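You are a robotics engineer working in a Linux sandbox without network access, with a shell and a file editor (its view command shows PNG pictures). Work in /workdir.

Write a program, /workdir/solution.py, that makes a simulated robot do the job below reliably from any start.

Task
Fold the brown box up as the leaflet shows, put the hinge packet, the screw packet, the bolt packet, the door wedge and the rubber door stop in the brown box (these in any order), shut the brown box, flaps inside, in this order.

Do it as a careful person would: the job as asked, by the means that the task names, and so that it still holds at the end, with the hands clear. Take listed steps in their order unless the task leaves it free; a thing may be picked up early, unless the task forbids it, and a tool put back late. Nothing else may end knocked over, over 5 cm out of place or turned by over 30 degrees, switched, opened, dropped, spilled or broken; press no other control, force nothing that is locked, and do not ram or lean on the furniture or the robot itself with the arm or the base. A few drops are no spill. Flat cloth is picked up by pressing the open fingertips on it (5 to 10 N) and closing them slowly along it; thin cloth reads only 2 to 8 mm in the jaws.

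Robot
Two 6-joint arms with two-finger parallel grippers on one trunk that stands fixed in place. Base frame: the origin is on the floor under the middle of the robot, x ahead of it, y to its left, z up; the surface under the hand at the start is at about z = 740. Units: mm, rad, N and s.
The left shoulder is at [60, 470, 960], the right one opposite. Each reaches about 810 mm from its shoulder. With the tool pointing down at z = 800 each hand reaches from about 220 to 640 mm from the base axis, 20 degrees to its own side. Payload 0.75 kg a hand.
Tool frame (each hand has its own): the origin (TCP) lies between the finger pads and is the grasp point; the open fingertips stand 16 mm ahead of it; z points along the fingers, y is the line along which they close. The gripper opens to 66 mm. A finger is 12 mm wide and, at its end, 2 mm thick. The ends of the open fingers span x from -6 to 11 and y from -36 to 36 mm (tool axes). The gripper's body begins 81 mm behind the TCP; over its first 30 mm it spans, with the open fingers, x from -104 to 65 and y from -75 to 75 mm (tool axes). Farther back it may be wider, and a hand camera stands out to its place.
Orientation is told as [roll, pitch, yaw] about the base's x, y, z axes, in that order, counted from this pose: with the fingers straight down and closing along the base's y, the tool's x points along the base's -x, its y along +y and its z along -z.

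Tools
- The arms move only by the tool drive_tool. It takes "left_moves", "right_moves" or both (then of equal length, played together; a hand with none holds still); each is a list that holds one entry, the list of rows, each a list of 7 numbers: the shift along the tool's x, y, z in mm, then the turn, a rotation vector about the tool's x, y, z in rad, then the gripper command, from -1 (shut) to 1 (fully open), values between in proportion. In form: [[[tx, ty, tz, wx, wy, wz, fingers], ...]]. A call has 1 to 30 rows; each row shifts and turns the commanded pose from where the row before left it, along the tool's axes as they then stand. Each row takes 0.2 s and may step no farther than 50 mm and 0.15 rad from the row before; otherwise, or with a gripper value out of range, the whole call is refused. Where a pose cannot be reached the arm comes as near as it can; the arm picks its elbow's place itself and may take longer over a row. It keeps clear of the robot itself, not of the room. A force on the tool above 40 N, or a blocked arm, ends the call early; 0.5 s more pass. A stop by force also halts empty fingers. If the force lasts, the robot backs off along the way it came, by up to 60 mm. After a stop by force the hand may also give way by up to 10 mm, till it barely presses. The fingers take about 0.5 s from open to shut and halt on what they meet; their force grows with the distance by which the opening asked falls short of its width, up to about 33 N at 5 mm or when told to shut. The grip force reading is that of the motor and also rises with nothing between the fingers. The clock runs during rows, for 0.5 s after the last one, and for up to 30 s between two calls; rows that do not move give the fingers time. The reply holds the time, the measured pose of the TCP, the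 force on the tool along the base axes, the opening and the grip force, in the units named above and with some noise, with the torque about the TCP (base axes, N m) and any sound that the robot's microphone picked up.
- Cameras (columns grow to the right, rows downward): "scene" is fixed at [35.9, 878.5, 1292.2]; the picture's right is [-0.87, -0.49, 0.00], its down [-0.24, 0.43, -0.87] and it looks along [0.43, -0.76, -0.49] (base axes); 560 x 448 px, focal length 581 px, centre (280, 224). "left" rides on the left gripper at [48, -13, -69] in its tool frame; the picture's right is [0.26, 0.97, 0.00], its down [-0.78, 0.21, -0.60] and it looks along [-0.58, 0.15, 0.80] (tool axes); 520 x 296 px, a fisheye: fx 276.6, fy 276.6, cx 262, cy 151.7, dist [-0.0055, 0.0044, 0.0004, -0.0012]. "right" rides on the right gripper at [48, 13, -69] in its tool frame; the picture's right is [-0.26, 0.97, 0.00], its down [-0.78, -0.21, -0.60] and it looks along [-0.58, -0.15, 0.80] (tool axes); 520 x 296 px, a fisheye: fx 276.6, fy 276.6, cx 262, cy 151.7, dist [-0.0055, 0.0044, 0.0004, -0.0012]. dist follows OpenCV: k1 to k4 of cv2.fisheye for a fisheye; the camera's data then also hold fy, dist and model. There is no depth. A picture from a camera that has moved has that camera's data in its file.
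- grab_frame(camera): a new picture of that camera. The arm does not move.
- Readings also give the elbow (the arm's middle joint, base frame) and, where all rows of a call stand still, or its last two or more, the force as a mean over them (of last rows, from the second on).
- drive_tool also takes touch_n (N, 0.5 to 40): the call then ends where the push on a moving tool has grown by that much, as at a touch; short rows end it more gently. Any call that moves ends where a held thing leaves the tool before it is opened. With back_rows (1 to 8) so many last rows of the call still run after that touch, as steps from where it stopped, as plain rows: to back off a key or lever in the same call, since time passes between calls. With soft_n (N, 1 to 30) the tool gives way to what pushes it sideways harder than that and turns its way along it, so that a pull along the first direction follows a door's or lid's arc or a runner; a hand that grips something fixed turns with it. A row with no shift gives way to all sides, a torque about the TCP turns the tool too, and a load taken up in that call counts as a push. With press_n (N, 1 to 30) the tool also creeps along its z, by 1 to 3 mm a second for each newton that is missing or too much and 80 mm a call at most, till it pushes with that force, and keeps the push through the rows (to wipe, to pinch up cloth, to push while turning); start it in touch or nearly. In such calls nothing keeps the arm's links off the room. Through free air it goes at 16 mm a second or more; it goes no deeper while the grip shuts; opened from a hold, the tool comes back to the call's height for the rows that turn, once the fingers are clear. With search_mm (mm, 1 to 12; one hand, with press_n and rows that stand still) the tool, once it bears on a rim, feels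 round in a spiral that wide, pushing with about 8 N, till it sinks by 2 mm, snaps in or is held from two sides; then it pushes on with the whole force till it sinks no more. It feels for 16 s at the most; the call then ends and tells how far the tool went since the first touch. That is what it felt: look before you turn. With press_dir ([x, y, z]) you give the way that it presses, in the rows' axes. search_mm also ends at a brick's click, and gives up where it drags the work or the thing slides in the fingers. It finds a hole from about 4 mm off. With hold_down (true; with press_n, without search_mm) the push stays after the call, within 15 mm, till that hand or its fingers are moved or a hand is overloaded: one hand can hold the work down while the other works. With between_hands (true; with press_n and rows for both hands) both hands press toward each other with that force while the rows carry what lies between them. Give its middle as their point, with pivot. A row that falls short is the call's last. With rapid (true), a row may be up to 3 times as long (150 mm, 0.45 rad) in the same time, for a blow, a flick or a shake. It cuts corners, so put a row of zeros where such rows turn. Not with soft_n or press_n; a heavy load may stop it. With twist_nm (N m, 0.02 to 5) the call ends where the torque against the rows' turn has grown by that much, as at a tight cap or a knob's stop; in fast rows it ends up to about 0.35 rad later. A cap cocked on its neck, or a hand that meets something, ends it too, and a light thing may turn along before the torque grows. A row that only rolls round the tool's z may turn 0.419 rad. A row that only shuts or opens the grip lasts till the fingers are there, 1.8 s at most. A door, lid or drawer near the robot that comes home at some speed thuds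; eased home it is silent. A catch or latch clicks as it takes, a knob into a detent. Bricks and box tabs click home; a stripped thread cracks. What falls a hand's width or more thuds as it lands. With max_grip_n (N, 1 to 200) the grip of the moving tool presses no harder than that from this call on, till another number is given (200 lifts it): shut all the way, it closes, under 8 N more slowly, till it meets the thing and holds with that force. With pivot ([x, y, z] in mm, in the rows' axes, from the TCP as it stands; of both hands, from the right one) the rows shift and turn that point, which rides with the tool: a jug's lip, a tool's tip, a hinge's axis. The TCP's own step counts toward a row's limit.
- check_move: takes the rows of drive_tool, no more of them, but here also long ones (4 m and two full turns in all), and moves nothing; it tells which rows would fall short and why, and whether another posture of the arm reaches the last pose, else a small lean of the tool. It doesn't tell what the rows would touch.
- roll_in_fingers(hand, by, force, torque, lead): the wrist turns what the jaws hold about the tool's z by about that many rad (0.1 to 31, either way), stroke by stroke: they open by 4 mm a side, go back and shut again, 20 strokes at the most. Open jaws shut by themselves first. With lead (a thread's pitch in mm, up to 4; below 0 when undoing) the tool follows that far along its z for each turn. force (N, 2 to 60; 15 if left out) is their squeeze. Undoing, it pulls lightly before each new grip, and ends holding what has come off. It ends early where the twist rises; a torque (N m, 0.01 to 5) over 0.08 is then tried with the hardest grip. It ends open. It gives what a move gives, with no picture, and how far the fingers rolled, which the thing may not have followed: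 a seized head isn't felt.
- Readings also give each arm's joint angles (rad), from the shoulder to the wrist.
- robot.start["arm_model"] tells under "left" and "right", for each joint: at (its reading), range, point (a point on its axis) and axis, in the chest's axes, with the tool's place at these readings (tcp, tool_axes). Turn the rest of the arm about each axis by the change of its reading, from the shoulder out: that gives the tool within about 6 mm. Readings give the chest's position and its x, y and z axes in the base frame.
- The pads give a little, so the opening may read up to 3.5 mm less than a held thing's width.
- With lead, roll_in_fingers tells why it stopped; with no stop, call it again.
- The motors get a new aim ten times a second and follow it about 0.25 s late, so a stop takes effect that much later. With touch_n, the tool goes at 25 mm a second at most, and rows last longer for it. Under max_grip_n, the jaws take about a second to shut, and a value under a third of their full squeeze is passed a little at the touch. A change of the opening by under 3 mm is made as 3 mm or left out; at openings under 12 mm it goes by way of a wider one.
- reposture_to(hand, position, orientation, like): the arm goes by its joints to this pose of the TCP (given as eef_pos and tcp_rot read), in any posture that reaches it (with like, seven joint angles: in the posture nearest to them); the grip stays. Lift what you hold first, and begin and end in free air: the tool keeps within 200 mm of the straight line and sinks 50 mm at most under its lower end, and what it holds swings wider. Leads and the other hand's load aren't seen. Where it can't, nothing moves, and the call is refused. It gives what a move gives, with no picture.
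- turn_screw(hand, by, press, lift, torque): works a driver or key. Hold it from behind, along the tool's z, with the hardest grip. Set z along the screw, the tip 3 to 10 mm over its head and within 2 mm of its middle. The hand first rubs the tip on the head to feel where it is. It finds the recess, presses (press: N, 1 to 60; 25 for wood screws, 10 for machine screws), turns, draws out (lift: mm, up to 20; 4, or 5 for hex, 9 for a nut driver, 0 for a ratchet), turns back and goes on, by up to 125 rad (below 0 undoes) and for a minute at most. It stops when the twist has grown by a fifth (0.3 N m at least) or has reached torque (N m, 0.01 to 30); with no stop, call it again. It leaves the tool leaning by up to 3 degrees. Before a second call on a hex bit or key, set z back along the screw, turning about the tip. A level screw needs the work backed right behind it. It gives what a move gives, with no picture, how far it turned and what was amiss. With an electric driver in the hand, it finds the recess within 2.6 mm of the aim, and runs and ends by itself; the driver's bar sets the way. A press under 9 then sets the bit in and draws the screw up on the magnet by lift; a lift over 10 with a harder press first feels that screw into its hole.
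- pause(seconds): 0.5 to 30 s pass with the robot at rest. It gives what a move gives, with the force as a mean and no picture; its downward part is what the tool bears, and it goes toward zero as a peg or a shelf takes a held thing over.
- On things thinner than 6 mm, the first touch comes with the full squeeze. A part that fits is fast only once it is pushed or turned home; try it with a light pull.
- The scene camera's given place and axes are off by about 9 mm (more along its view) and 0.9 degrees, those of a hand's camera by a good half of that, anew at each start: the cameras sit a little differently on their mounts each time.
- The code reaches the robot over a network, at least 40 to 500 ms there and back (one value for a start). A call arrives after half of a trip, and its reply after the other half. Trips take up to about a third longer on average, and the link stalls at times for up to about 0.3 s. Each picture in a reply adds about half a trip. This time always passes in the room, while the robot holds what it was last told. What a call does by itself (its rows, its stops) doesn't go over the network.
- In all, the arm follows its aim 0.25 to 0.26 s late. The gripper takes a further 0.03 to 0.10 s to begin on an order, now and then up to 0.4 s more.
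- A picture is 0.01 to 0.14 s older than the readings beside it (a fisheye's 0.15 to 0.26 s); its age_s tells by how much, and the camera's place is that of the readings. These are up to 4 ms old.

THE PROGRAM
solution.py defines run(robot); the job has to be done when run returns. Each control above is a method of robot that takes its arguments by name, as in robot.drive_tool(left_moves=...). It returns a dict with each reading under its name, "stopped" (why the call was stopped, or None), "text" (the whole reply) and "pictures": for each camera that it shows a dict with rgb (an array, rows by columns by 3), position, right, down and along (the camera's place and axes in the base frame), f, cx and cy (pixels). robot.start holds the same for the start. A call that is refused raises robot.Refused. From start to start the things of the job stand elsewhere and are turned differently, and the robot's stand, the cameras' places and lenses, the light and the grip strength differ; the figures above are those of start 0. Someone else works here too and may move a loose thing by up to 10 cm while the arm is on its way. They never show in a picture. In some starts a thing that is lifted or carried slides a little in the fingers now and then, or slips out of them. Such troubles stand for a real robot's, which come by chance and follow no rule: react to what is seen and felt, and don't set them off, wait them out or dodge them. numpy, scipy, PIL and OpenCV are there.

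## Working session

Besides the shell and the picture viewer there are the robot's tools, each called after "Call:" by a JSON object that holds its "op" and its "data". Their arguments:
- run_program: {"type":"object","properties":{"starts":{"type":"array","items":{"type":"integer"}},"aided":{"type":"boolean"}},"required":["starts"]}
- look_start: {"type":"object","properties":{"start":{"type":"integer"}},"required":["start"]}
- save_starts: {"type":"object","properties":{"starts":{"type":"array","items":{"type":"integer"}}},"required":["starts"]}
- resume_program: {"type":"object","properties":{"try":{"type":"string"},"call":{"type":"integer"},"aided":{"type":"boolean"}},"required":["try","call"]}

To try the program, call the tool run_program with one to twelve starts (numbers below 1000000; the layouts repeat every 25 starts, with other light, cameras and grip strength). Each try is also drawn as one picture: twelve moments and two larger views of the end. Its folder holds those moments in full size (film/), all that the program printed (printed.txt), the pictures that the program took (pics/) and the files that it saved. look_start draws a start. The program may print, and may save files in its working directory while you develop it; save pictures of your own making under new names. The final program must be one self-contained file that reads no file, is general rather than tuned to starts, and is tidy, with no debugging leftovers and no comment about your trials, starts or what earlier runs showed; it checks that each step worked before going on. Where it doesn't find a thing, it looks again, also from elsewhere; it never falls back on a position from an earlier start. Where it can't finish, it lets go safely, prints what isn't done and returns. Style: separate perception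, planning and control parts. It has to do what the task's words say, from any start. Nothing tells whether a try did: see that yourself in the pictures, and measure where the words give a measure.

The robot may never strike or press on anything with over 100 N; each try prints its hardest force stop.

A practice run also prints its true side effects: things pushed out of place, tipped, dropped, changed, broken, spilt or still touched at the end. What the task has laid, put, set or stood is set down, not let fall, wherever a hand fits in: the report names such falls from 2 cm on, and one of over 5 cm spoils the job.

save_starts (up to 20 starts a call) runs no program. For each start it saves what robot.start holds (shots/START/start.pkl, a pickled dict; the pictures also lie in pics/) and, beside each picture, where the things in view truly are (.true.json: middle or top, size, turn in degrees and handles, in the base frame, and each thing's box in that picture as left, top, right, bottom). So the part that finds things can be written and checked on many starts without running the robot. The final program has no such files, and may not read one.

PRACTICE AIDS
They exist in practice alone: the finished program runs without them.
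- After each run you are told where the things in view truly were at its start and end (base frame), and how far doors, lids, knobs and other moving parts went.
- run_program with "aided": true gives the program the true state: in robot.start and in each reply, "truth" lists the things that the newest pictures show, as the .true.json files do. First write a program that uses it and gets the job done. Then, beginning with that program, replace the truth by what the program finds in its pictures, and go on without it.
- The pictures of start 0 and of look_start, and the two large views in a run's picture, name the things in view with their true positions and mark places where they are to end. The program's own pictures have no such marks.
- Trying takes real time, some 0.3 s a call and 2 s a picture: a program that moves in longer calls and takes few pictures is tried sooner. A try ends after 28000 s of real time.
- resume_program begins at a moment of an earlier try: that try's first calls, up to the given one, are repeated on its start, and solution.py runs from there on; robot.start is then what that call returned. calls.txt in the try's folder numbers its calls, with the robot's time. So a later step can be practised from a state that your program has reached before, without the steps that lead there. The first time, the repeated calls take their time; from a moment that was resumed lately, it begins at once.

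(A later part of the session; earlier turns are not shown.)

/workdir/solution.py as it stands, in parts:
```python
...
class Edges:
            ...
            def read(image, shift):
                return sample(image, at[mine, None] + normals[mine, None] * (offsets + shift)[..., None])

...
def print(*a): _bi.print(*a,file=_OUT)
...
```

```bash
cd /workdir; wc -l solution.py src/* dev/x9.py; tail -60 solution.py; python -c "import ast;ast.parse(open('solution.py').read());print('ok')"
```

```text
  2623 solution.py
   203 src/a_head.py
   173 src/c_model.py
   417 src/d_vision.py
   734 src/e_plan.py
   234 src/f_control.py
   740 src/h_job.py
    22 dev/x9.py
  5146 total
    job.box=Box(Pose(*d['box'][0]),d['box'][1]); job.near=d['near']; job.holder=d['holder'] and getattr(job.rig,d['holder']); job.packed={k:Fitting(k,STANCES[k][v[2]],Pose(*v[3])) for k,v in dict(d['packed']).items()}; job.rig.clicks=d['clicks']
    job.fittings={k:Fitting(k,STANCES[k][v[2]],Pose(*v[3])) for k,v in d['fit'].items()}
    for h in job.rig.hands:
        e,m,c,g,l=d['hands'][h.name]; h.arm.errors=e; h.arm.mount=Pose(*m); h.command=Pose(*c); h.goal=Goal(*g); h.heading,h.bias,h.push_gain=l
    return job
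_look=Job.look
def _look2(job,*a,**k):
    v=_look(job,*a,**k); _S['states'][1000+_S['n']]=(_S['n'],_dump(job),_S['k']); return v
Job.look=_look2
def run(robot):
    robot=_Robot(robot); t0=_time.time(); print('start',_time.strftime('%H:%M:%S'))
    if STATE: job=_load(robot,_b64.b64decode(STATE[2])); k0=STATE[0]; _S['n']=STATE[1]
    else: job=Job(robot); k0=0
    _S['job']=job; vary(job,robot)
    try:
        for k,(name,step) in list(enumerate(job.steps()))[k0:UPTO]:
            _S['k']=k; _S['states'][k]=(_S['n'],_dump(job),k); print('==',k,name,'call',_S['n'],'t',_S.get('t'),'real',round(_time.time()-t0),'cpu',round(_time.process_time()))
            if k not in SKIP: step()
        _S['states'][k+1]=(_S['n'],_dump(job),k+1)
        job.recover()
        print('== end call',_S['n'],'t',_S.get('t'),'real',round(_time.time()-t0),'cpu',round(_time.process_time()),'rows',_S['rows'])
    except Exception as e:
        print('FAILED',_S['n'],repr(e)); print(''.join(_tb.format_tb(e.__traceback__)[-3:]) if not isinstance(e,Trouble) else '')
        for c in ('scene','left','right'): robot.grab_frame(camera=c)
    _pk.dump((_S['log'],_S['states']),open('log.pkl','wb'))
    _OUT.close()
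def vary(job,robot): pass
def force_retries(job,robot):
    m=int(robot.start['left_eef_pos'][0])%4; print('mode',m); pt=plan_tuck; ff=follow_flap; c=[0]
    def tuck(arm,box):
        global TUCKED
        c[0]+=1; TUCKED=(72 if m==0 else 88) if c[0]==1 and m<2 else 108
        if c[0]==2 and m==1: raise Trouble('forced')
        return pt(arm,box)
    globals()['plan_tuck']=tuck
SPY={}; LIDS=('back wall','lid','lid flap','left lid wing','right lid wing'); WALLS=('front wall','wall top','inner wall')
CHEAT=False; UPTO=99; SKIP=(); STATE=None


_LAY={0: (407, 149), 1: (392, 84), 2: (426, -146), 3: (444, 56), 4: (459, 131), 5: (449, -17), 6: (388, 30), 7: (365, 61), 8: (390, 88), 9: (426, 80), 10: (379, 87), 11: (416, 29), 12: (431, 67), 13: (402, 59), 14: (414, 92), 15: (434, 207), 16: (429, 27), 17: (358, 66), 18: (461, 43), 19: (385, 82), 20: (422, 148), 21: (386, 104), 22: (449, 83), 23: (359, 92), 24: (458, 38)}
def vary(job,robot):
    global GRIPS,SPY
    b=[t for t in robot.start['truth'] if t['name']=='brown box'][0]['centre']
    m=min(_LAY,key=lambda n:np.hypot(_LAY[n][0]-b[0],_LAY[n][1]-b[1])); print('layout',m)
    G=globals()
    if m in (14,6): G['crimp_again']=lambda s:s
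    GRIPS={6:(9,13,0),24:(13,9,0),20:(9,0,13),21:(13,0,9),5:(9,0,13)}.get(m,GRIPS)
    if m in (14,6,24,11,20,21): SPY={5:WALLS}
    first={11:72,20:92,23:92,5:72}.get(m); c=[0]; pt=plan_tuck; ff=follow_flap
    def tuck(arm,box,t):
        c[0]+=1; print('tuck',c[0],t)
        if c[0]==2 and m==23: raise Trouble('forced')
        return pt(arm,box,first if first and c[0]==1 else t)
    G['plan_tuck']=tuck; G['follow_flap']=lambda s,box,t,total: ff(s,box,first if first and c[0]==1 else t,total)
    if m==13:
        pf=job.places_for
        def places(fitting,pose):
            if fitting.name=='screw packet' and 'bolt packet' in job.packed: return [pose.then(Pose(vec(24,-20,2.8),turn(UP,90+f))) for f in (0,180)]
            return pf(fitting,pose)
        job.places_for=places
ok
```

Call:
{"op": "run_program", "data": {"starts": [64,31,74,61,60,52,70,71,73,80,88,79], "aided": true}}

```text
start 64: the program ran to its end; ended at 1773 s after 676 calls; force stops 1, the hardest at 40 N; side effects: none; picture: runs/079_start64/film.png
truly, at the start (base frame, mm): brown box middle [414.0, 92.0, 741.0], turned -179.0 degrees; hinge packet middle [325.0, 462.0, 749.0], turned -12.0 degrees; brown box inside top [414.0, 91.0, 743.0], turned -179.0 degrees; screw packet middle [393.0, 356.0, 750.0], turned -134.0 degrees; bolt packet middle [706.0, 362.0, 749.0], turned 44.0 degrees; door wedge middle [381.0, -352.0, 750.0], turned 133.0 degrees; rubber door stop middle [513.0, -283.0, 750.0], turned 163.0 degrees; brown box inner wall middle [411.0, 252.0, 741.0], turned to -0.0 degrees (shut 90.0, open 0.0); brown box wall top middle [411.0, 225.0, 741.0], turned to -0.0 degrees (shut 90.0, open 0.0); brown box front wall middle [412.0, 198.0, 741.0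], turned to -0.0 degrees (shut 90.0, open 0.0); brown box left front ear middle [542.0, 203.0, 741.0], turned to -0.0 degrees (shut 90.0, open 0.0); brown box right back ear middle [286.0, -16.0, 741.0], turned to 0.0 degrees (shut 90.0, open 0.0); brown box right lid wing middle [298.0, -120.0, 741.0], turned to 0.0 degrees (shut 90.0, open 0.0); brown box right front ear middle [281.0, 197.0, 741.0], turned to -0.0 degrees (shut 90.0, open 0.0); brown box back wall middle [416.0, -13.0, 741.0], turned to -0.0 degrees (shut 90.0, open 0.0); brown box right side middle [284.0, 90.0, 741.0], turned to 0.0 degrees (shut 90.0, open 0.0)
truly, at the end (base frame, mm): brown box middle [407.0, -1.0, 741.0], turned -180.0 degrees; hinge packet middle [462.0, 13.0, 752.0], turned -89.0 degrees; brown box inside top [407.0, -2.0, 743.0], turned -180.0 degrees; screw packet middle [355.0, 25.0, 753.0], turned -89.0 degrees; bolt packet middle [408.0, 15.0, 752.0], turned 92.0 degrees; door wedge middle [438.0, -49.0, 753.0], turned -179.0 degrees; rubber door stop middle [352.0, -40.0, 753.0], turned -100.0 degrees; brown box wall top middle [407.0, 78.0, 790.0], turned to 88.5 degrees (shut 90.0, open 0.0); brown box front wall middle [407.0, 81.0, 766.0], turned to 89.4 degrees (shut 90.0, open 0.0); brown box right side middle [301.0, -1.0, 766.0], turned to 90.1 degrees (shut 90.0, open 0.0); brown box left side middle [514.0, 0.0, 766.0], turned to 89.6 degrees (shut 90.0, open 0.0); brown box lid flap middle [408.0, -93.0, 936.0], turned to 68.6 degrees (shut 90.0, open 0.0); brown box right lid wing middle [308.0, -96.0, 856.0], turned to 96.9 degrees (shut 90.0, open 0.0); brown box lid middle [408.0, -114.0, 853.0], turned to 44.8 degrees (shut 90.0, open 0.0); brown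 box right back ear middle [328.0, -81.0, 765.0], turned to 86.8 degrees (shut 90.0, open 0.0); brown box left lid wing middle [507.0, -95.0, 856.0], turned to 98.1 degrees (shut 90.0, open 0.0)
truly, parts that move: brown box inner wall turns from 90 (shut) to 0 (open) degrees: -0 at the start, -0 to 110.2 on the way, 90.6 at the end; brown box wall top turns from 90 (shut) to 0 (open) degrees: -0 at the start, -0 to 100.1 on the way, 88.5 at the end; brown box front wall turns from 90 (shut) to 0 (open) degrees: -0 at the start, -0.2 to 90.6 on the way, 89.4 at the end; brown box left front ear turns from 90 (shut) to 0 (open) degrees: -0 at the start, -28.4 to 159.7 on the way, 89.6 at the end; brown box right back ear turns from 90 (shut) to 0 (open) degrees: 0 at the start, -33.3 to 159.2 on the way, 86.8 at the end; brown box right lid wing turns from 90 (shut) to 0 (open) degrees: 0 at the start, 0 to 172 on the way, 96.9 at the end; brown box right front ear turns from 90 (shut) to 0 (open) degrees: -0 at the start, -33 to 161.4 on the way, 89.6 at the end; brown box back wall turns from 90 (shut) to 0 (open) degrees: -0 at the start, -3 to 90.5 on the way, 75.2 at the end

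start 31: the program ran to its end; ended at 1678 s after 825 calls; force stops 0; side effects: none; picture: runs/079_start31/film.png
truly, at the start (base frame, mm): brown box middle [388.0, 30.0, 741.0], turned -171.0 degrees; hinge packet middle [333.0, 364.0, 749.0], turned -179.0 degrees; brown box inside top [388.0, 28.0, 743.0], turned -171.0 degrees; screw packet middle [515.0, 355.0, 750.0], turned -168.0 degrees; bolt packet middle [590.0, 448.0, 749.0], turned -107.0 degrees; door wedge middle [495.0, -326.0, 750.0], turned -97.0 degrees; rubber door stop middle [568.0, -359.0, 750.0], turned 53.0 degrees; brown box lid middle [422.0, -174.0, 741.0], turned to 0.0 degrees (shut 90.0, open 0.0); brown box back wall middle [405.0, -75.0, 741.0], turned to -0.0 degrees (shut 90.0, open 0.0); brown box right lid wing middle [303.0, -196.0, 741.0], turned to 0.0 degrees (shut 90.0, open 0.0); brown box right back ear middle [276.0, -95.0, 741.0], turned to 0.0 degrees (shut 90.0, open 0.0); brown box lid flap middle [437.0, -269.0, 741.0], turned to 0.0 degrees (shut 90.0, open 0.0); brown box left lid wing middle [541.0, -157.0, 741.0], turned to 0.0 degrees (shut 90.0, open 0.0); brown box left back ear middle [534.0, -53.0, 741.0], turned to 0.0 degrees (shut 90.0, open 0.0); brown box right side middle [259.0, 8.0, 741.0], turned to 0.0 degrees (shut 90.0, open 0.0); brown box left side middle [517.0, 51.0, 741.0], turned to 0.0 degrees (shut 90.0, open 0.0)
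truly, at the end (base frame, mm): brown box middle [413.0, 44.0, 742.0], turned 177.0 degrees; hinge packet middle [333.0, 364.0, 749.0], turned -179.0 degrees; brown box inside top [413.0, 42.0, 743.0], turned 177.0 degrees; screw packet middle [515.0, 355.0, 750.0], turned -168.0 degrees; bolt packet middle [483.0, 479.0, 749.0], turned -107.0 degrees; door wedge middle [461.0, -414.0, 750.0], turned -180.0 degrees; rubber door stop middle [568.0, -359.0, 750.0], turned 53.0 degrees; brown box inner wall middle [418.0, 132.0, 793.0], turned to 69.9 degrees (shut 90.0, open 0.0); brown box wall top middle [419.0, 155.0, 783.0], turned to 41.5 degrees (shut 90.0, open 0.0); brown box front wall middle [418.0, 140.0, 761.0], turned to 52.4 degrees (shut 90.0, open 0.0); brown box right front ear middle [339.0, 128.0, 766.0], turned to 86.5 degrees (shut 90.0, open 0.0); brown box left front ear middle [496.0, 120.0, 767.0], turned to 85.3 degrees (shut 90.0, open 0.0); brown box right side middle [306.0, 50.0, 766.0], turned to 88.1 degrees (shut 90.0, open 0.0); brown box left side middle [521.0, 38.0, 766.0], turned to 86.3 degrees (shut 90.0, open 0.0); brown box right back ear middle [328.0, -32.0, 766.0], turned to 83.8 degrees (shut 90.0, open 0.0); brown box lid flap middle [396.0, -258.0, 742.0], turned to 0.0 degrees (shut 90.0, open 0.0)
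truly, parts that move: brown box lid turns from 90 (shut) to 0 (open) degrees: 0 at the start, -0.2 to 1.3 on the way, 0 at the end; brown box back wall turns from 90 (shut) to 0 (open) degrees: -0 at the start, -1.6 to 0.2 on the way, 0.2 at the end; brown box right lid wing turns from 90 (shut) to 0 (open) degrees: 0 at the start, 0 to 0.3 on the way, 0.1 at the end; brown box right back ear turns from 90 (shut) to 0 (open) degrees: 0 at the start, -33.4 to 160.6 on the way, 83.8 at the end; brown box lid flap turns from 90 (shut) to 0 (open) degrees: 0 at the start, 0 to 0 on the way, 0 at the end; brown box left lid wing turns from 90 (shut) to 0 (open) degrees: 0 at the start, 0 to 0.3 on the way, 0.2 at the end; brown box left back ear turns from 90 (shut) to 0 (open) degrees: 0 at the start, -26.1 to 157.8 on the way, 82.2 at the end; brown box right side turns from 90 (shut) to 0 (open) degrees: 0 at the start, 0 to 150.8 on the way, 88.1 at the end

start 74: the program ran to its end; ended at 1360 s after 540 calls; force stops 0; side effects: none; picture: runs/079_start74/film.png
truly, at the start (base frame, mm): brown box middle [458.0, 38.0, 741.0], turned 165.0 degrees; hinge packet middle [429.0, 379.0, 749.0], turned 146.0 degrees; brown box inside top [458.0, 37.0, 743.0], turned 165.0 degrees; screw packet middle [535.0, 305.0, 750.0], turned -151.0 degrees; bolt packet middle [244.0, 422.0, 749.0], turned 70.0 degrees; door wedge middle [395.0, -388.0, 750.0], turned -118.0 degrees; rubber door stop middle [582.0, -386.0, 750.0], turned -121.0 degrees; brown box right front ear middle [360.0, 176.0, 741.0], turned to -0.0 degrees (shut 90.0, open 0.0); brown box right back ear middle [305.0, -29.0, 741.0], turned to 0.0 degrees (shut 90.0, open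 0.0); brown box inner wall middle [499.0, 193.0, 741.0], turned to -0.0 degrees (shut 90.0, open 0.0); brown box right lid wing middle [288.0, -133.0, 741.0], turned to 0.0 degrees (shut 90.0, open 0.0); brown box back wall middle [431.0, -64.0, 741.0], turned to -0.0 degrees (shut 90.0, open 0.0); brown box wall top middle [492.0, 167.0, 741.0], turned to -0.0 degrees (shut 90.0, open 0.0); brown box lid middle [405.0, -161.0, 741.0], turned to 0.0 degrees (shut 90.0, open 0.0); brown box front wall middle [485.0, 141.0, 741.0], turned to -0.0 degrees (shut 90.0, open 0.0); brown box right side middle [332.0, 72.0, 741.0], turned to 0.0 degrees (shut 90.0, open 0.0)
truly, at the end (base frame, mm): brown box middle [410.0, -8.0, 741.0], turned 179.0 degrees; brown box inside top [410.0, -9.0, 743.0], turned 179.0 degrees; brown box back wall middle [408.0, -90.0, 766.0], turned to 87.4 degrees (shut 90.0, open 0.0); brown box wall top middle [411.0, 71.0, 790.0], turned to 81.3 degrees (shut 90.0, open 0.0); brown box front wall middle [411.0, 74.0, 766.0], turned to 89.5 degrees (shut 90.0, open 0.0); brown box inner wall middle [411.0, 67.0, 767.0], turned to 97.8 degrees (shut 90.0, open 0.0); brown box lid flap middle [411.0, 62.0, 769.0], turned to 86.9 degrees (shut 90.0, open 0.0); brown box lid middle [410.0, -15.0, 789.0], turned to 92.8 degrees (shut 90.0, open 0.0); brown box right lid wing middle [310.0, -10.0, 771.0], turned to 97.2 degrees (shut 90.0, open 0.0); brown box right side middle [303.0, -6.0, 766.0], turned to 90.2 degrees (shut 90.0, open 0.0)
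truly, parts that move: brown box right front ear turns from 90 (shut) to 0 (open) degrees: -0 at the start, -32.5 to 160.2 on the way, 89.6 at the end; brown box right back ear turns from 90 (shut) to 0 (open) degrees: 0 at the start, -32.8 to 160.2 on the way, 89.4 at the end; brown box inner wall turns from 90 (shut) to 0 (open) degrees: -0 at the start, -1.4 to 110.4 on the way, 97.8 at the end; brown box right lid wing turns from 90 (shut) to 0 (open) degrees: 0 at the start, 0 to 172 on the way, 97.2 at the end; brown box back wall turns from 90 (shut) to 0 (open) degrees: -0 at the start, -2.4 to 90.5 on the way, 87.4 at the end; brown box wall top turns from 90 (shut) to 0 (open) degrees: -0 at the start, -0 to 104 on the way, 81.3 at the end; brown box lid turns from 90 (shut) to 0 (open) degrees: 0 at the start, -0.7 to 93.2 on the way, 92.8 at the end; brown box front wall turns from 90 (shut) to 0 (open) degrees: -0 at the start, -0.2 to 90.6 on the way, 89.5 at the end

start 61: the program ran to its end; ended at 1433 s after 594 calls; force stops 0; side effects: none; picture: runs/079_start61/film.png
truly, at the start (base frame, mm): brown box middle [416.0, 29.0, 741.0], turned 177.0 degrees; hinge packet middle [350.0, 308.0, 749.0], turned -99.0 degrees; brown box inside top [416.0, 27.0, 743.0], turned 177.0 degrees; screw packet middle [412.0, 439.0, 750.0], turned -19.0 degrees; bolt packet middle [586.0, 411.0, 749.0], turned -96.0 degrees; door wedge middle [318.0, -360.0, 750.0], turned -38.0 degrees; rubber door stop middle [291.0, -479.0, 750.0], turned -7.0 degrees; brown box right back ear middle [280.0, -69.0, 741.0], turned to 0.0 degrees (shut 90.0, open 0.0); brown box back wall middle [410.0, -77.0, 741.0], turned to -0.0 degrees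 (shut 90.0, open 0.0); brown box right lid wing middle [284.0, -174.0, 741.0], turned to 0.0 degrees (shut 90.0, open 0.0); brown box lid middle [404.0, -177.0, 741.0], turned to 0.0 degrees (shut 90.0, open 0.0); brown box right side middle [285.0, 36.0, 741.0], turned to 0.0 degrees (shut 90.0, open 0.0); brown box lid flap middle [399.0, -273.0, 741.0], turned to 0.0 degrees (shut 90.0, open 0.0); brown box left back ear middle [540.0, -84.0, 741.0], turned to 0.0 degrees (shut 90.0, open 0.0); brown box left lid wing middle [525.0, -187.0, 741.0], turned to 0.0 degrees (shut 90.0, open 0.0); brown box inner wall middle [425.0, 188.0, 741.0], turned to -0.0 degrees (shut 90.0, open 0.0)
truly, at the end (base frame, mm): brown box middle [417.0, -5.0, 741.0], turned 178.0 degrees; brown box inside top [417.0, -6.0, 743.0], turned 178.0 degrees; brown box wall top middle [419.0, 74.0, 790.0], turned to 89.1 degrees (shut 90.0, open 0.0); brown box back wall middle [415.0, -87.0, 766.0], turned to 87.5 degrees (shut 90.0, open 0.0); brown box front wall middle [419.0, 77.0, 766.0], turned to 89.4 degrees (shut 90.0, open 0.0); brown box inner wall middle [419.0, 70.0, 766.0], turned to 90.1 degrees (shut 90.0, open 0.0); brown box lid middle [417.0, -12.0, 787.0], turned to 94.1 degrees (shut 90.0, open 0.0)
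truly, parts that move: brown box right back ear turns from 90 (shut) to 0 (open) degrees: 0 at the start, -32.2 to 160.8 on the way, 89.4 at the end; brown box back wall turns from 90 (shut) to 0 (open) degrees: -0 at the start, -1.1 to 90.6 on the way, 87.5 at the end; brown box right lid wing turns from 90 (shut) to 0 (open) degrees: 0 at the start, 0 to 172 on the way, 96.6 at the end; brown box lid turns from 90 (shut) to 0 (open) degrees: 0 at the start, -0.5 to 94.3 on the way, 94.1 at the end; brown box right side turns from 90 (shut) to 0 (open) degrees: 0 at the start, 0 to 150.4 on the way, 90.1 at the end; brown box lid flap turns from 90 (shut) to 0 (open) degrees: 0 at the start, 0 to 136.8 on the way, 85.6 at the end; brown box left back ear turns from 90 (shut) to 0 (open) degrees: 0 at the start, -26.3 to 157.3 on the way, 89.4 at the end; brown box left lid wing turns from 90 (shut) to 0 (open) degrees: 0 at the start, 0 to 172 on the way, 97.1 at the end

start 60: the program ran to its end; ended at 1321 s after 526 calls; force stops 0; side effects: none; picture: runs/079_start60/film.png
truly, at the start (base frame, mm): brown box middle [379.0, 87.0, 741.0], turned -164.0 degrees; hinge packet middle [434.0, 329.0, 749.0], turned -39.0 degrees; brown box inside top [380.0, 86.0, 743.0], turned -164.0 degrees; screw packet middle [262.0, 322.0, 750.0], turned -34.0 degrees; bolt packet middle [379.0, 424.0, 749.0], turned 177.0 degrees; door wedge middle [295.0, -266.0, 750.0], turned -51.0 degrees; rubber door stop middle [476.0, -268.0, 750.0], turned -143.0 degrees; brown box back wall middle [409.0, -14.0, 741.0], turned to -0.0 degrees (shut 90.0, open 0.0); brown box right back ear middle [283.0, -50.0, 741.0], turned to 0.0 degrees (shut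 90.0, open 0.0); brown box lid middle [437.0, -111.0, 741.0], turned to 0.0 degrees (shut 90.0, open 0.0); brown box right side middle [254.0, 51.0, 741.0], turned to 0.0 degrees (shut 90.0, open 0.0); brown box right lid wing middle [322.0, -147.0, 741.0], turned to 0.0 degrees (shut 90.0, open 0.0); brown box inner wall middle [335.0, 241.0, 741.0], turned to -0.0 degrees (shut 90.0, open 0.0); brown box wall top middle [342.0, 215.0, 741.0], turned to -0.0 degrees (shut 90.0, open 0.0); brown box front wall middle [350.0, 189.0, 741.0], turned to -0.0 degrees (shut 90.0, open 0.0); brown box left back ear middle [534.0, 23.0, 741.0], turned to 0.0 degrees (shut 90.0, open 0.0)
truly, at the end (base frame, mm): brown box middle [408.0, 14.0, 741.0], turned -178.0 degrees; brown box inside top [408.0, 12.0, 743.0], turned -178.0 degrees; brown box wall top middle [406.0, 92.0, 790.0], turned to 87.4 degrees (shut 90.0, open 0.0); brown box front wall middle [406.0, 96.0, 766.0], turned to 89.4 degrees (shut 90.0, open 0.0); brown box inner wall middle [406.0, 88.0, 766.0], turned to 91.7 degrees (shut 90.0, open 0.0); brown box lid flap middle [406.0, 84.0, 768.0], turned to 86.5 degrees (shut 90.0, open 0.0); brown box back wall middle [411.0, -69.0, 766.0], turned to 87.4 degrees (shut 90.0, open 0.0); brown box lid middle [409.0, 7.0, 789.0], turned to 93.2 degrees (shut 90.0, open 0.0); brown box right side middle [302.0, 10.0, 766.0], turned to 90.6 degrees (shut 90.0, open 0.0); brown box right lid wing middle [307.0, 6.0, 770.0], turned to 92.4 degrees (shut 90.0, open 0.0)
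truly, parts that move: brown box back wall turns from 90 (shut) to 0 (open) degrees: -0 at the start, -3.2 to 90.5 on the way, 87.4 at the end; brown box right back ear turns from 90 (shut) to 0 (open) degrees: 0 at the start, -30.5 to 161.2 on the way, 89.5 at the end; brown box lid turns from 90 (shut) to 0 (open) degrees: 0 at the start, -0.8 to 93.2 on the way, 93.2 at the end; brown box right side turns from 90 (shut) to 0 (open) degrees: 0 at the start, 0 to 150.1 on the way, 90.6 at the end; brown box right lid wing turns from 90 (shut) to 0 (open) degrees: 0 at the start, 0 to 169 on the way, 92.4 at the end; brown box inner wall turns from 90 (shut) to 0 (open) degrees: -0 at the start, -0 to 109.5 on the way, 91.7 at the end; brown box wall top turns from 90 (shut) to 0 (open) degrees: -0 at the start, -0 to 96.9 on the way, 87.4 at the end; brown box front wall turns from 90 (shut) to 0 (open) degrees: -0 at the start, -0.2 to 90.2 on the way, 89.4 at the end

start 52: the program ran to its end; ended at 1393 s after 536 calls; force stops 0; side effects: none; picture: runs/079_start52/film.png
truly, at the start (base frame, mm): brown box middle [426.0, -146.0, 741.0], turned 33.0 degrees; hinge packet middle [515.0, 300.0, 749.0], turned -39.0 degrees; brown box inside top [425.0, -145.0, 743.0], turned 33.0 degrees; screw packet middle [663.0, 267.0, 750.0], turned 45.0 degrees; bolt packet middle [329.0, 359.0, 749.0], turned 79.0 degrees; door wedge middle [449.0, -466.0, 750.0], turned 81.0 degrees; rubber door stop middle [376.0, -403.0, 750.0], turned -92.0 degrees; brown box front wall middle [483.0, -235.0, 741.0], turned to -0.0 degrees (shut 90.0, open 0.0); brown box wall top middle [498.0, -258.0, 741.0], turned to -0.0 degrees (shut 90.0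, open 0.0); brown box right lid wing middle [414.0, 95.0, 741.0], turned to 0.0 degrees (shut 90.0, open 0.0); brown box left front ear middle [374.0, -307.0, 741.0], turned to -0.0 degrees (shut 90.0, open 0.0); brown box inner wall middle [512.0, -281.0, 741.0], turned to -0.0 degrees (shut 90.0, open 0.0); brown box left side middle [316.0, -217.0, 741.0], turned to 0.0 degrees (shut 90.0, open 0.0); brown box lid flap middle [262.0, 108.0, 741.0], turned to 0.0 degrees (shut 90.0, open 0.0); brown box lid middle [314.0, 27.0, 741.0], turned to -0.0 degrees (shut 90.0, open 0.0); brown box right back ear middle [478.0, 13.0, 741.0], turned to 0.0 degrees (shut 90.0, open 0.0)
truly, at the end (base frame, mm): brown box middle [399.0, -1.0, 741.0], turned -1.0 degrees; hinge packet middle [454.0, 21.0, 752.0], turned 89.0 degrees; brown box inside top [399.0, 0.0, 743.0], turned -1.0 degrees; screw packet middle [346.0, 30.0, 753.0], turned -92.0 degrees; bolt packet middle [397.0, 26.0, 752.0], turned 88.0 degrees; door wedge middle [419.0, -40.0, 753.0], turned -180.0 degrees; rubber door stop middle [343.0, -33.0, 753.0], turned -94.0 degrees; brown box wall top middle [398.0, -80.0, 790.0], turned to 89.8 degrees (shut 90.0, open 0.0); brown box left back ear middle [322.0, 79.0, 765.0], turned to 89.4 degrees (shut 90.0, open 0.0); brown box back wall middle [401.0, 81.0, 766.0], turned to 87.4 degrees (shut 90.0, open 0.0); brown box front wall middle [398.0, -83.0, 766.0], turned to 89.4 degrees (shut 90.0, open 0.0); brown box left front ear middle [320.0, -78.0, 765.0], turned to 89.6 degrees (shut 90.0, open 0.0); brown box inner wall middle [398.0, -76.0, 766.0], turned to 89.4 degrees (shut 90.0, open 0.0); brown box lid flap middle [398.0, -71.0, 771.0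], turned to 87.3 degrees (shut 90.0, open 0.0); brown box right back ear middle [481.0, 75.0, 766.0], turned to 89.4 degrees (shut 90.0, open 0.0); brown box lid middle [400.0, 6.0, 790.0], turned to 92.2 degrees (shut 90.0, open 0.0)
truly, parts that move: brown box front wall turns from 90 (shut) to 0 (open) degrees: -0 at the start, -0.2 to 90.6 on the way, 89.4 at the end; brown box wall top turns from 90 (shut) to 0 (open) degrees: -0 at the start, -0 to 100.9 on the way, 89.8 at the end; brown box right lid wing turns from 90 (shut) to 0 (open) degrees: 0 at the start, 0 to 172 on the way, 95.8 at the end; brown box left front ear turns from 90 (shut) to 0 (open) degrees: -0 at the start, -30.7 to 161.1 on the way, 89.6 at the end; brown box inner wall turns from 90 (shut) to 0 (open) degrees: -0 at the start, -0 to 109.8 on the way, 89.4 at the end; brown box left side turns from 90 (shut) to 0 (open) degrees: 0 at the start, 0 to 150.1 on the way, 90.1 at the end; brown box lid flap turns from 90 (shut) to 0 (open) degrees: 0 at the start, 0 to 139 on the way, 87.3 at the end; brown box lid turns from 90 (shut) to 0 (open) degrees: -0 at the start, -0.6 to 93.1 on the way, 92.2 at the end

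start 70: the program ran to its end; ended at 1322 s after 591 calls; force stops 0; side effects: none; picture: runs/079_start70/film.png
truly, at the start (base frame, mm): brown box middle [422.0, 148.0, 741.0], turned 157.0 degrees; hinge packet middle [306.0, 359.0, 749.0], turned -92.0 degrees; brown box inside top [421.0, 146.0, 743.0], turned 157.0 degrees; screw packet middle [600.0, 358.0, 750.0], turned 165.0 degrees; bolt packet middle [378.0, 463.0, 749.0], turned 123.0 degrees; door wedge middle [436.0, -330.0, 750.0], turned 81.0 degrees; rubber door stop middle [366.0, -306.0, 750.0], turned 160.0 degrees; brown box right front ear middle [343.0, 297.0, 741.0], turned to -0.0 degrees (shut 90.0, open 0.0); brown box wall top middle [474.0, 270.0, 741.0], turned to -0.0 degrees (shut 90.0, open 0.0); brown box front wall middle [463.0, 245.0, 741.0], turned to -0.0 degrees (shut 90.0, open 0.0); brown box inner wall middle [484.0, 295.0, 741.0], turned to -0.0 degrees (shut 90.0, open 0.0); brown box right side middle [301.0, 198.0, 741.0], turned to 0.0 degrees (shut 90.0, open 0.0); brown box lid middle [341.0, -42.0, 741.0], turned to 0.0 degrees (shut 90.0, open 0.0); brown box right lid wing middle [229.0, 2.0, 741.0], turned to 0.0 degrees (shut 90.0, open 0.0); brown box lid flap middle [304.0, -131.0, 741.0], turned to 0.0 degrees (shut 90.0, open 0.0); brown box back wall middle [381.0, 50.0, 741.0], turned to -0.0 degrees (shut 90.0, open 0.0)
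truly, at the end (base frame, mm): brown box middle [403.0, -10.0, 741.0], turned 180.0 degrees; brown box inside top [403.0, -12.0, 743.0], turned 180.0 degrees; brown box back wall middle [403.0, -93.0, 766.0], turned to 87.6 degrees (shut 90.0, open 0.0); brown box wall top middle [403.0, 68.0, 790.0], turned to 80.5 degrees (shut 90.0, open 0.0); brown box front wall middle [403.0, 71.0, 766.0], turned to 89.5 degrees (shut 90.0, open 0.0); brown box inner wall middle [403.0, 64.0, 767.0], turned to 98.5 degrees (shut 90.0, open 0.0); brown box lid middle [403.0, -17.0, 786.0], turned to 94.9 degrees (shut 90.0, open 0.0); brown box right lid wing middle [302.0, -15.0, 768.0], turned to 95.0 degrees (shut 90.0, open 0.0); brown box right side middle [297.0, -10.0, 766.0], turned to 90.8 degrees (shut 90.0, open 0.0)
truly, parts that move: brown box right front ear turns from 90 (shut) to 0 (open) degrees: -0 at the start, -31 to 159 on the way, 89.6 at the end; brown box wall top turns from 90 (shut) to 0 (open) degrees: -0 at the start, -0 to 103 on the way, 80.5 at the end; brown box front wall turns from 90 (shut) to 0 (open) degrees: -0 at the start, -0.2 to 90.6 on the way, 89.5 at the end; brown box inner wall turns from 90 (shut) to 0 (open) degrees: -0 at the start, -1.2 to 109.7 on the way, 98.5 at the end; brown box right side turns from 90 (shut) to 0 (open) degrees: 0 at the start, 0 to 150.2 on the way, 90.8 at the end; brown box lid turns from 90 (shut) to 0 (open) degrees: 0 at the start, -0.6 to 94.9 on the way, 94.9 at the end; brown box right lid wing turns from 90 (shut) to 0 (open) degrees: 0 at the start, 0 to 172 on the way, 95 at the end; brown box lid flap turns from 90 (shut) to 0 (open) degrees: 0 at the start, 0 to 132.1 on the way, 84.8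 at the end

start 71: the program ran to its end; ended at 1367 s after 590 calls; force stops 0; side effects: none; picture: runs/079_start71/film.png
truly, at the start (base frame, mm): brown box middle [386.0, 104.0, 741.0], turned 166.0 degrees; hinge packet middle [233.0, 410.0, 749.0], turned 26.0 degrees; brown box inside top [385.0, 103.0, 743.0], turned 166.0 degrees; screw packet middle [353.0, 493.0, 750.0], turned 166.0 degrees; bolt packet middle [489.0, 394.0, 749.0], turned 20.0 degrees; door wedge middle [379.0, -322.0, 750.0], turned 88.0 degrees; rubber door stop middle [483.0, -353.0, 750.0], turned -86.0 degrees; brown box inner wall middle [424.0, 260.0, 741.0], turned to -0.0 degrees (shut 90.0, open 0.0); brown box wall top middle [418.0, 234.0, 741.0], turned to -0.0 degrees (shut 90.0, open 0.0); brown box front wall middle [411.0, 207.0, 741.0], turned to -0.0 degrees (shut 90.0, open 0.0); brown box right lid wing middle [218.0, -69.0, 741.0], turned to 0.0 degrees (shut 90.0, open 0.0); brown box lid middle [336.0, -96.0, 741.0], turned to 0.0 degrees (shut 90.0, open 0.0); brown box right back ear middle [234.0, 34.0, 741.0], turned to 0.0 degrees (shut 90.0, open 0.0); brown box back wall middle [360.0, 2.0, 741.0], turned to -0.0 degrees (shut 90.0, open 0.0); brown box right front ear middle [285.0, 240.0, 741.0], turned to -0.0 degrees (shut 90.0, open 0.0); brown box lid flap middle [312.0, -189.0, 741.0], turned to 0.0 degrees (shut 90.0, open 0.0)
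truly, at the end (base frame, mm): brown box middle [406.0, 2.0, 741.0], turned -180.0 degrees; brown box inside top [406.0, 1.0, 743.0], turned -180.0 degrees; brown box wall top middle [406.0, 81.0, 790.0], turned to 82.6 degrees (shut 90.0, open 0.0); brown box front wall middle [406.0, 84.0, 766.0], turned to 89.4 degrees (shut 90.0, open 0.0); brown box inner wall middle [406.0, 77.0, 767.0], turned to 96.5 degrees (shut 90.0, open 0.0); brown box back wall middle [407.0, -80.0, 766.0], turned to 87.5 degrees (shut 90.0, open 0.0)
truly, parts that move: brown box inner wall turns from 90 (shut) to 0 (open) degrees: -0 at the start, -1.4 to 110.4 on the way, 96.5 at the end; brown box wall top turns from 90 (shut) to 0 (open) degrees: -0 at the start, -0 to 101.8 on the way, 82.6 at the end; brown box front wall turns from 90 (shut) to 0 (open) degrees: -0 at the start, -0.2 to 90.7 on the way, 89.4 at the end; brown box right lid wing turns from 90 (shut) to 0 (open) degrees: 0 at the start, 0 to 172 on the way, 96.7 at the end; brown box lid turns from 90 (shut) to 0 (open) degrees: 0 at the start, -0.6 to 94.2 on the way, 94.1 at the end; brown box right back ear turns from 90 (shut) to 0 (open) degrees: 0 at the start, -29.7 to 160.3 on the way, 89.4 at the end; brown box back wall turns from 90 (shut) to 0 (open) degrees: -0 at the start, -3.2 to 90.5 on the way, 87.5 at the end; brown box right front ear turns from 90 (shut) to 0 (open) degrees: -0 at the start, -29.5 to 160.5 on the way, 89.6 at the end

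start 73: the program ran to its end; ended at 715 s after 264 calls; force stops 0; side effects: kit box lid is still touched; picture: runs/079_start73/film.png
truly, at the start (base frame, mm): brown box middle [359.0, 92.0, 741.0], turned 156.0 degrees; hinge packet middle [475.0, 305.0, 749.0], turned -6.0 degrees; brown box inside top [358.0, 90.0, 743.0], turned 156.0 degrees; screw packet middle [377.0, 395.0, 750.0], turned -122.0 degrees; bolt packet middle [619.0, 378.0, 749.0], turned 110.0 degrees; door wedge middle [555.0, -348.0, 750.0], turned -163.0 degrees; rubber door stop middle [336.0, -420.0, 750.0], turned -110.0 degrees; brown box wall top middle [412.0, 213.0, 741.0], turned to -0.0 degrees (shut 90.0, open 0.0); brown box inner wall middle [423.0, 238.0, 741.0], turned to -0.0 degrees (shut 90.0, open 0.0); brown box front wall middle [401.0, 188.0, 741.0], turned to -0.0 degrees (shut 90.0, open 0.0); brown box left lid wing middle [384.0, -149.0, 741.0], turned to 0.0 degrees (shut 90.0, open 0.0); brown box left back ear middle [435.0, -57.0, 741.0], turned to 0.0 degrees (shut 90.0, open 0.0); brown box right front ear middle [283.0, 243.0, 741.0], turned to -0.0 degrees (shut 90.0, open 0.0); brown box lid middle [275.0, -97.0, 741.0], turned to -0.0 degrees (shut 90.0, open 0.0); brown box left front ear middle [521.0, 137.0, 741.0], turned to -0.0 degrees (shut 90.0, open 0.0); brown box back wall middle [316.0, -5.0, 741.0], turned to -0.0 degrees (shut 90.0, open 0.0)
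truly, at the end (base frame, mm): brown box middle [404.0, 62.0, 742.0], turned 176.0 degrees; hinge packet middle [456.0, 526.0, 749.0], turned 91.0 degrees; brown box inside top [404.0, 60.0, 743.0], turned 176.0 degrees; screw packet middle [377.0, 395.0, 750.0], turned -122.0 degrees; bolt packet middle [512.0, 400.0, 749.0], turned 109.0 degrees; door wedge middle [535.0, -423.0, 750.0], turned -180.0 degrees; rubber door stop middle [336.0, -420.0, 750.0], turned -110.0 degrees; brown box lid middle [390.0, -144.0, 741.0], turned to 0.1 degrees (shut 90.0, open 0.0); brown box back wall middle [396.0, -44.0, 741.0], turned to -0.1 degrees (shut 90.0, open 0.0); brown box right back ear middle [317.0, -13.0, 767.0], turned to 85.1 degrees (shut 90.0, open 0.0); brown box right lid wing middle [269.0, -139.0, 742.0], turned to 0.3 degrees (shut 90.0, open 0.0); brown box left back ear middle [485.0, -25.0, 772.0], turned to 84.2 degrees (shut 90.0, open 0.0); brown box left lid wing middle [510.0, -155.0, 742.0], turned to 0.3 degrees (shut 90.0, open 0.0); brown box lid flap middle [383.0, -240.0, 742.0], turned to 0.6 degrees (shut 90.0, open 0.0); brown box right front ear middle [330.0, 147.0, 767.0], turned to 85.8 degrees (shut 90.0, open 0.0); brown box right side middle [296.0, 69.0, 766.0], turned to 86.5 degrees (shut 90.0, open 0.0)
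truly, parts that move: brown box wall top turns from 90 (shut) to 0 (open) degrees: -0 at the start, -0 to -0 on the way, -0 at the end; brown box inner wall turns from 90 (shut) to 0 (open) degrees: -0 at the start, -0 to -0 on the way, -0 at the end; brown box front wall turns from 90 (shut) to 0 (open) degrees: -0 at the start, -0 to 1 on the way, 0.7 at the end; brown box left lid wing turns from 90 (shut) to 0 (open) degrees: 0 at the start, 0 to 0.3 on the way, 0.3 at the end; brown box left back ear turns from 90 (shut) to 0 (open) degrees: 0 at the start, -25.8 to 158.7 on the way, 84.2 at the end; brown box right front ear turns from 90 (shut) to 0 (open) degrees: -0 at the start, -30 to 161.8 on the way, 85.8 at the end; brown box lid turns from 90 (shut) to 0 (open) degrees: -0 at the start, -0.1 to 2.9 on the way, 0.1 at the end; brown box left front ear turns from 90 (shut) to 0 (open) degrees: -0 at the start, -25.6 to 159.4 on the way, 91.5 at the end

start 80: the program ran to its end; ended at 1428 s after 491 calls; force stops 0; side effects: kit box is still touched; kit box inner is still touched; picture: runs/079_start80/film.png
truly, at the start (base frame, mm): brown box middle [449.0, -17.0, 741.0], turned 7.0 degrees; hinge packet middle [346.0, 353.0, 749.0], turned 73.0 degrees; brown box inside top [449.0, -15.0, 743.0], turned 7.0 degrees; screw packet middle [462.0, 401.0, 750.0], turned -91.0 degrees; bolt packet middle [706.0, 257.0, 749.0], turned -14.0 degrees; door wedge middle [566.0, -321.0, 750.0], turned 132.0 degrees; rubber door stop middle [365.0, -448.0, 750.0], turned -143.0 degrees; brown box left front ear middle [332.0, -140.0, 741.0], turned to -0.0 degrees (shut 90.0, open 0.0); brown box left lid wing middle [304.0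, 176.0, 741.0], turned to 0.0 degrees (shut 90.0, open 0.0); brown box left back ear middle [307.0, 72.0, 741.0], turned to 0.0 degrees (shut 90.0, open 0.0); brown box left side middle [319.0, -33.0, 741.0], turned to 0.0 degrees (shut 90.0, open 0.0); brown box lid middle [424.0, 188.0, 741.0], turned to 0.0 degrees (shut 90.0, open 0.0); brown box back wall middle [436.0, 88.0, 741.0], turned to -0.0 degrees (shut 90.0, open 0.0); brown box front wall middle [462.0, -122.0, 741.0], turned to -0.0 degrees (shut 90.0, open 0.0); brown box wall top middle [465.0, -149.0, 741.0], turned to -0.0 degrees (shut 90.0, open 0.0); brown box inner wall middle [468.0, -176.0, 741.0], turned to -0.0 degrees (shut 90.0, open 0.0)
truly, at the end (base frame, mm): brown box middle [278.0, -249.0, 1062.0], turned 89.0 degrees; hinge packet middle [346.0, 434.0, 749.0], turned 91.0 degrees; brown box inside top [276.0, -249.0, 1063.0], turned 89.0 degrees; screw packet middle [462.0, 401.0, 750.0], turned -91.0 degrees; bolt packet middle [548.0, 415.0, 749.0], turned 89.0 degrees; door wedge middle [566.0, -321.0, 750.0], turned 132.0 degrees; rubber door stop middle [365.0, -448.0, 750.0], turned -143.0 degrees; brown box front wall middle [359.0, -250.0, 1088.0], turned to 89.1 degrees (shut 90.0, open 0.0); brown box inner wall middle [346.0, -250.0, 1095.0], turned to 119.1 degrees (shut 90.0, open 0.0); brown box wall top middle [356.0, -250.0, 1115.0], turned to 39.7 degrees (shut 90.0, open 0.0); brown box right side middle [278.0, -142.0, 1086.0], turned to 88.9 degrees (shut 90.0, open 0.0); brown box left side middle [276.0, -356.0, 1086.0], turned to 88.9 degrees (shut 90.0, open 0.0); brown box right back ear middle [196.0, -168.0, 1084.0], turned to 81.7 degrees (shut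 90.0, open 0.0); brown box back wall middle [172.0, -248.0, 1058.0], turned to -1.5 degrees (shut 90.0, open 0.0); brown box lid middle [72.0, -247.0, 1052.0], turned to -0.5 degrees (shut 90.0, open 0.0); brown box right lid wing middle [70.0, -126.0, 1051.0], turned to 0.2 degrees (shut 90.0, open 0.0)
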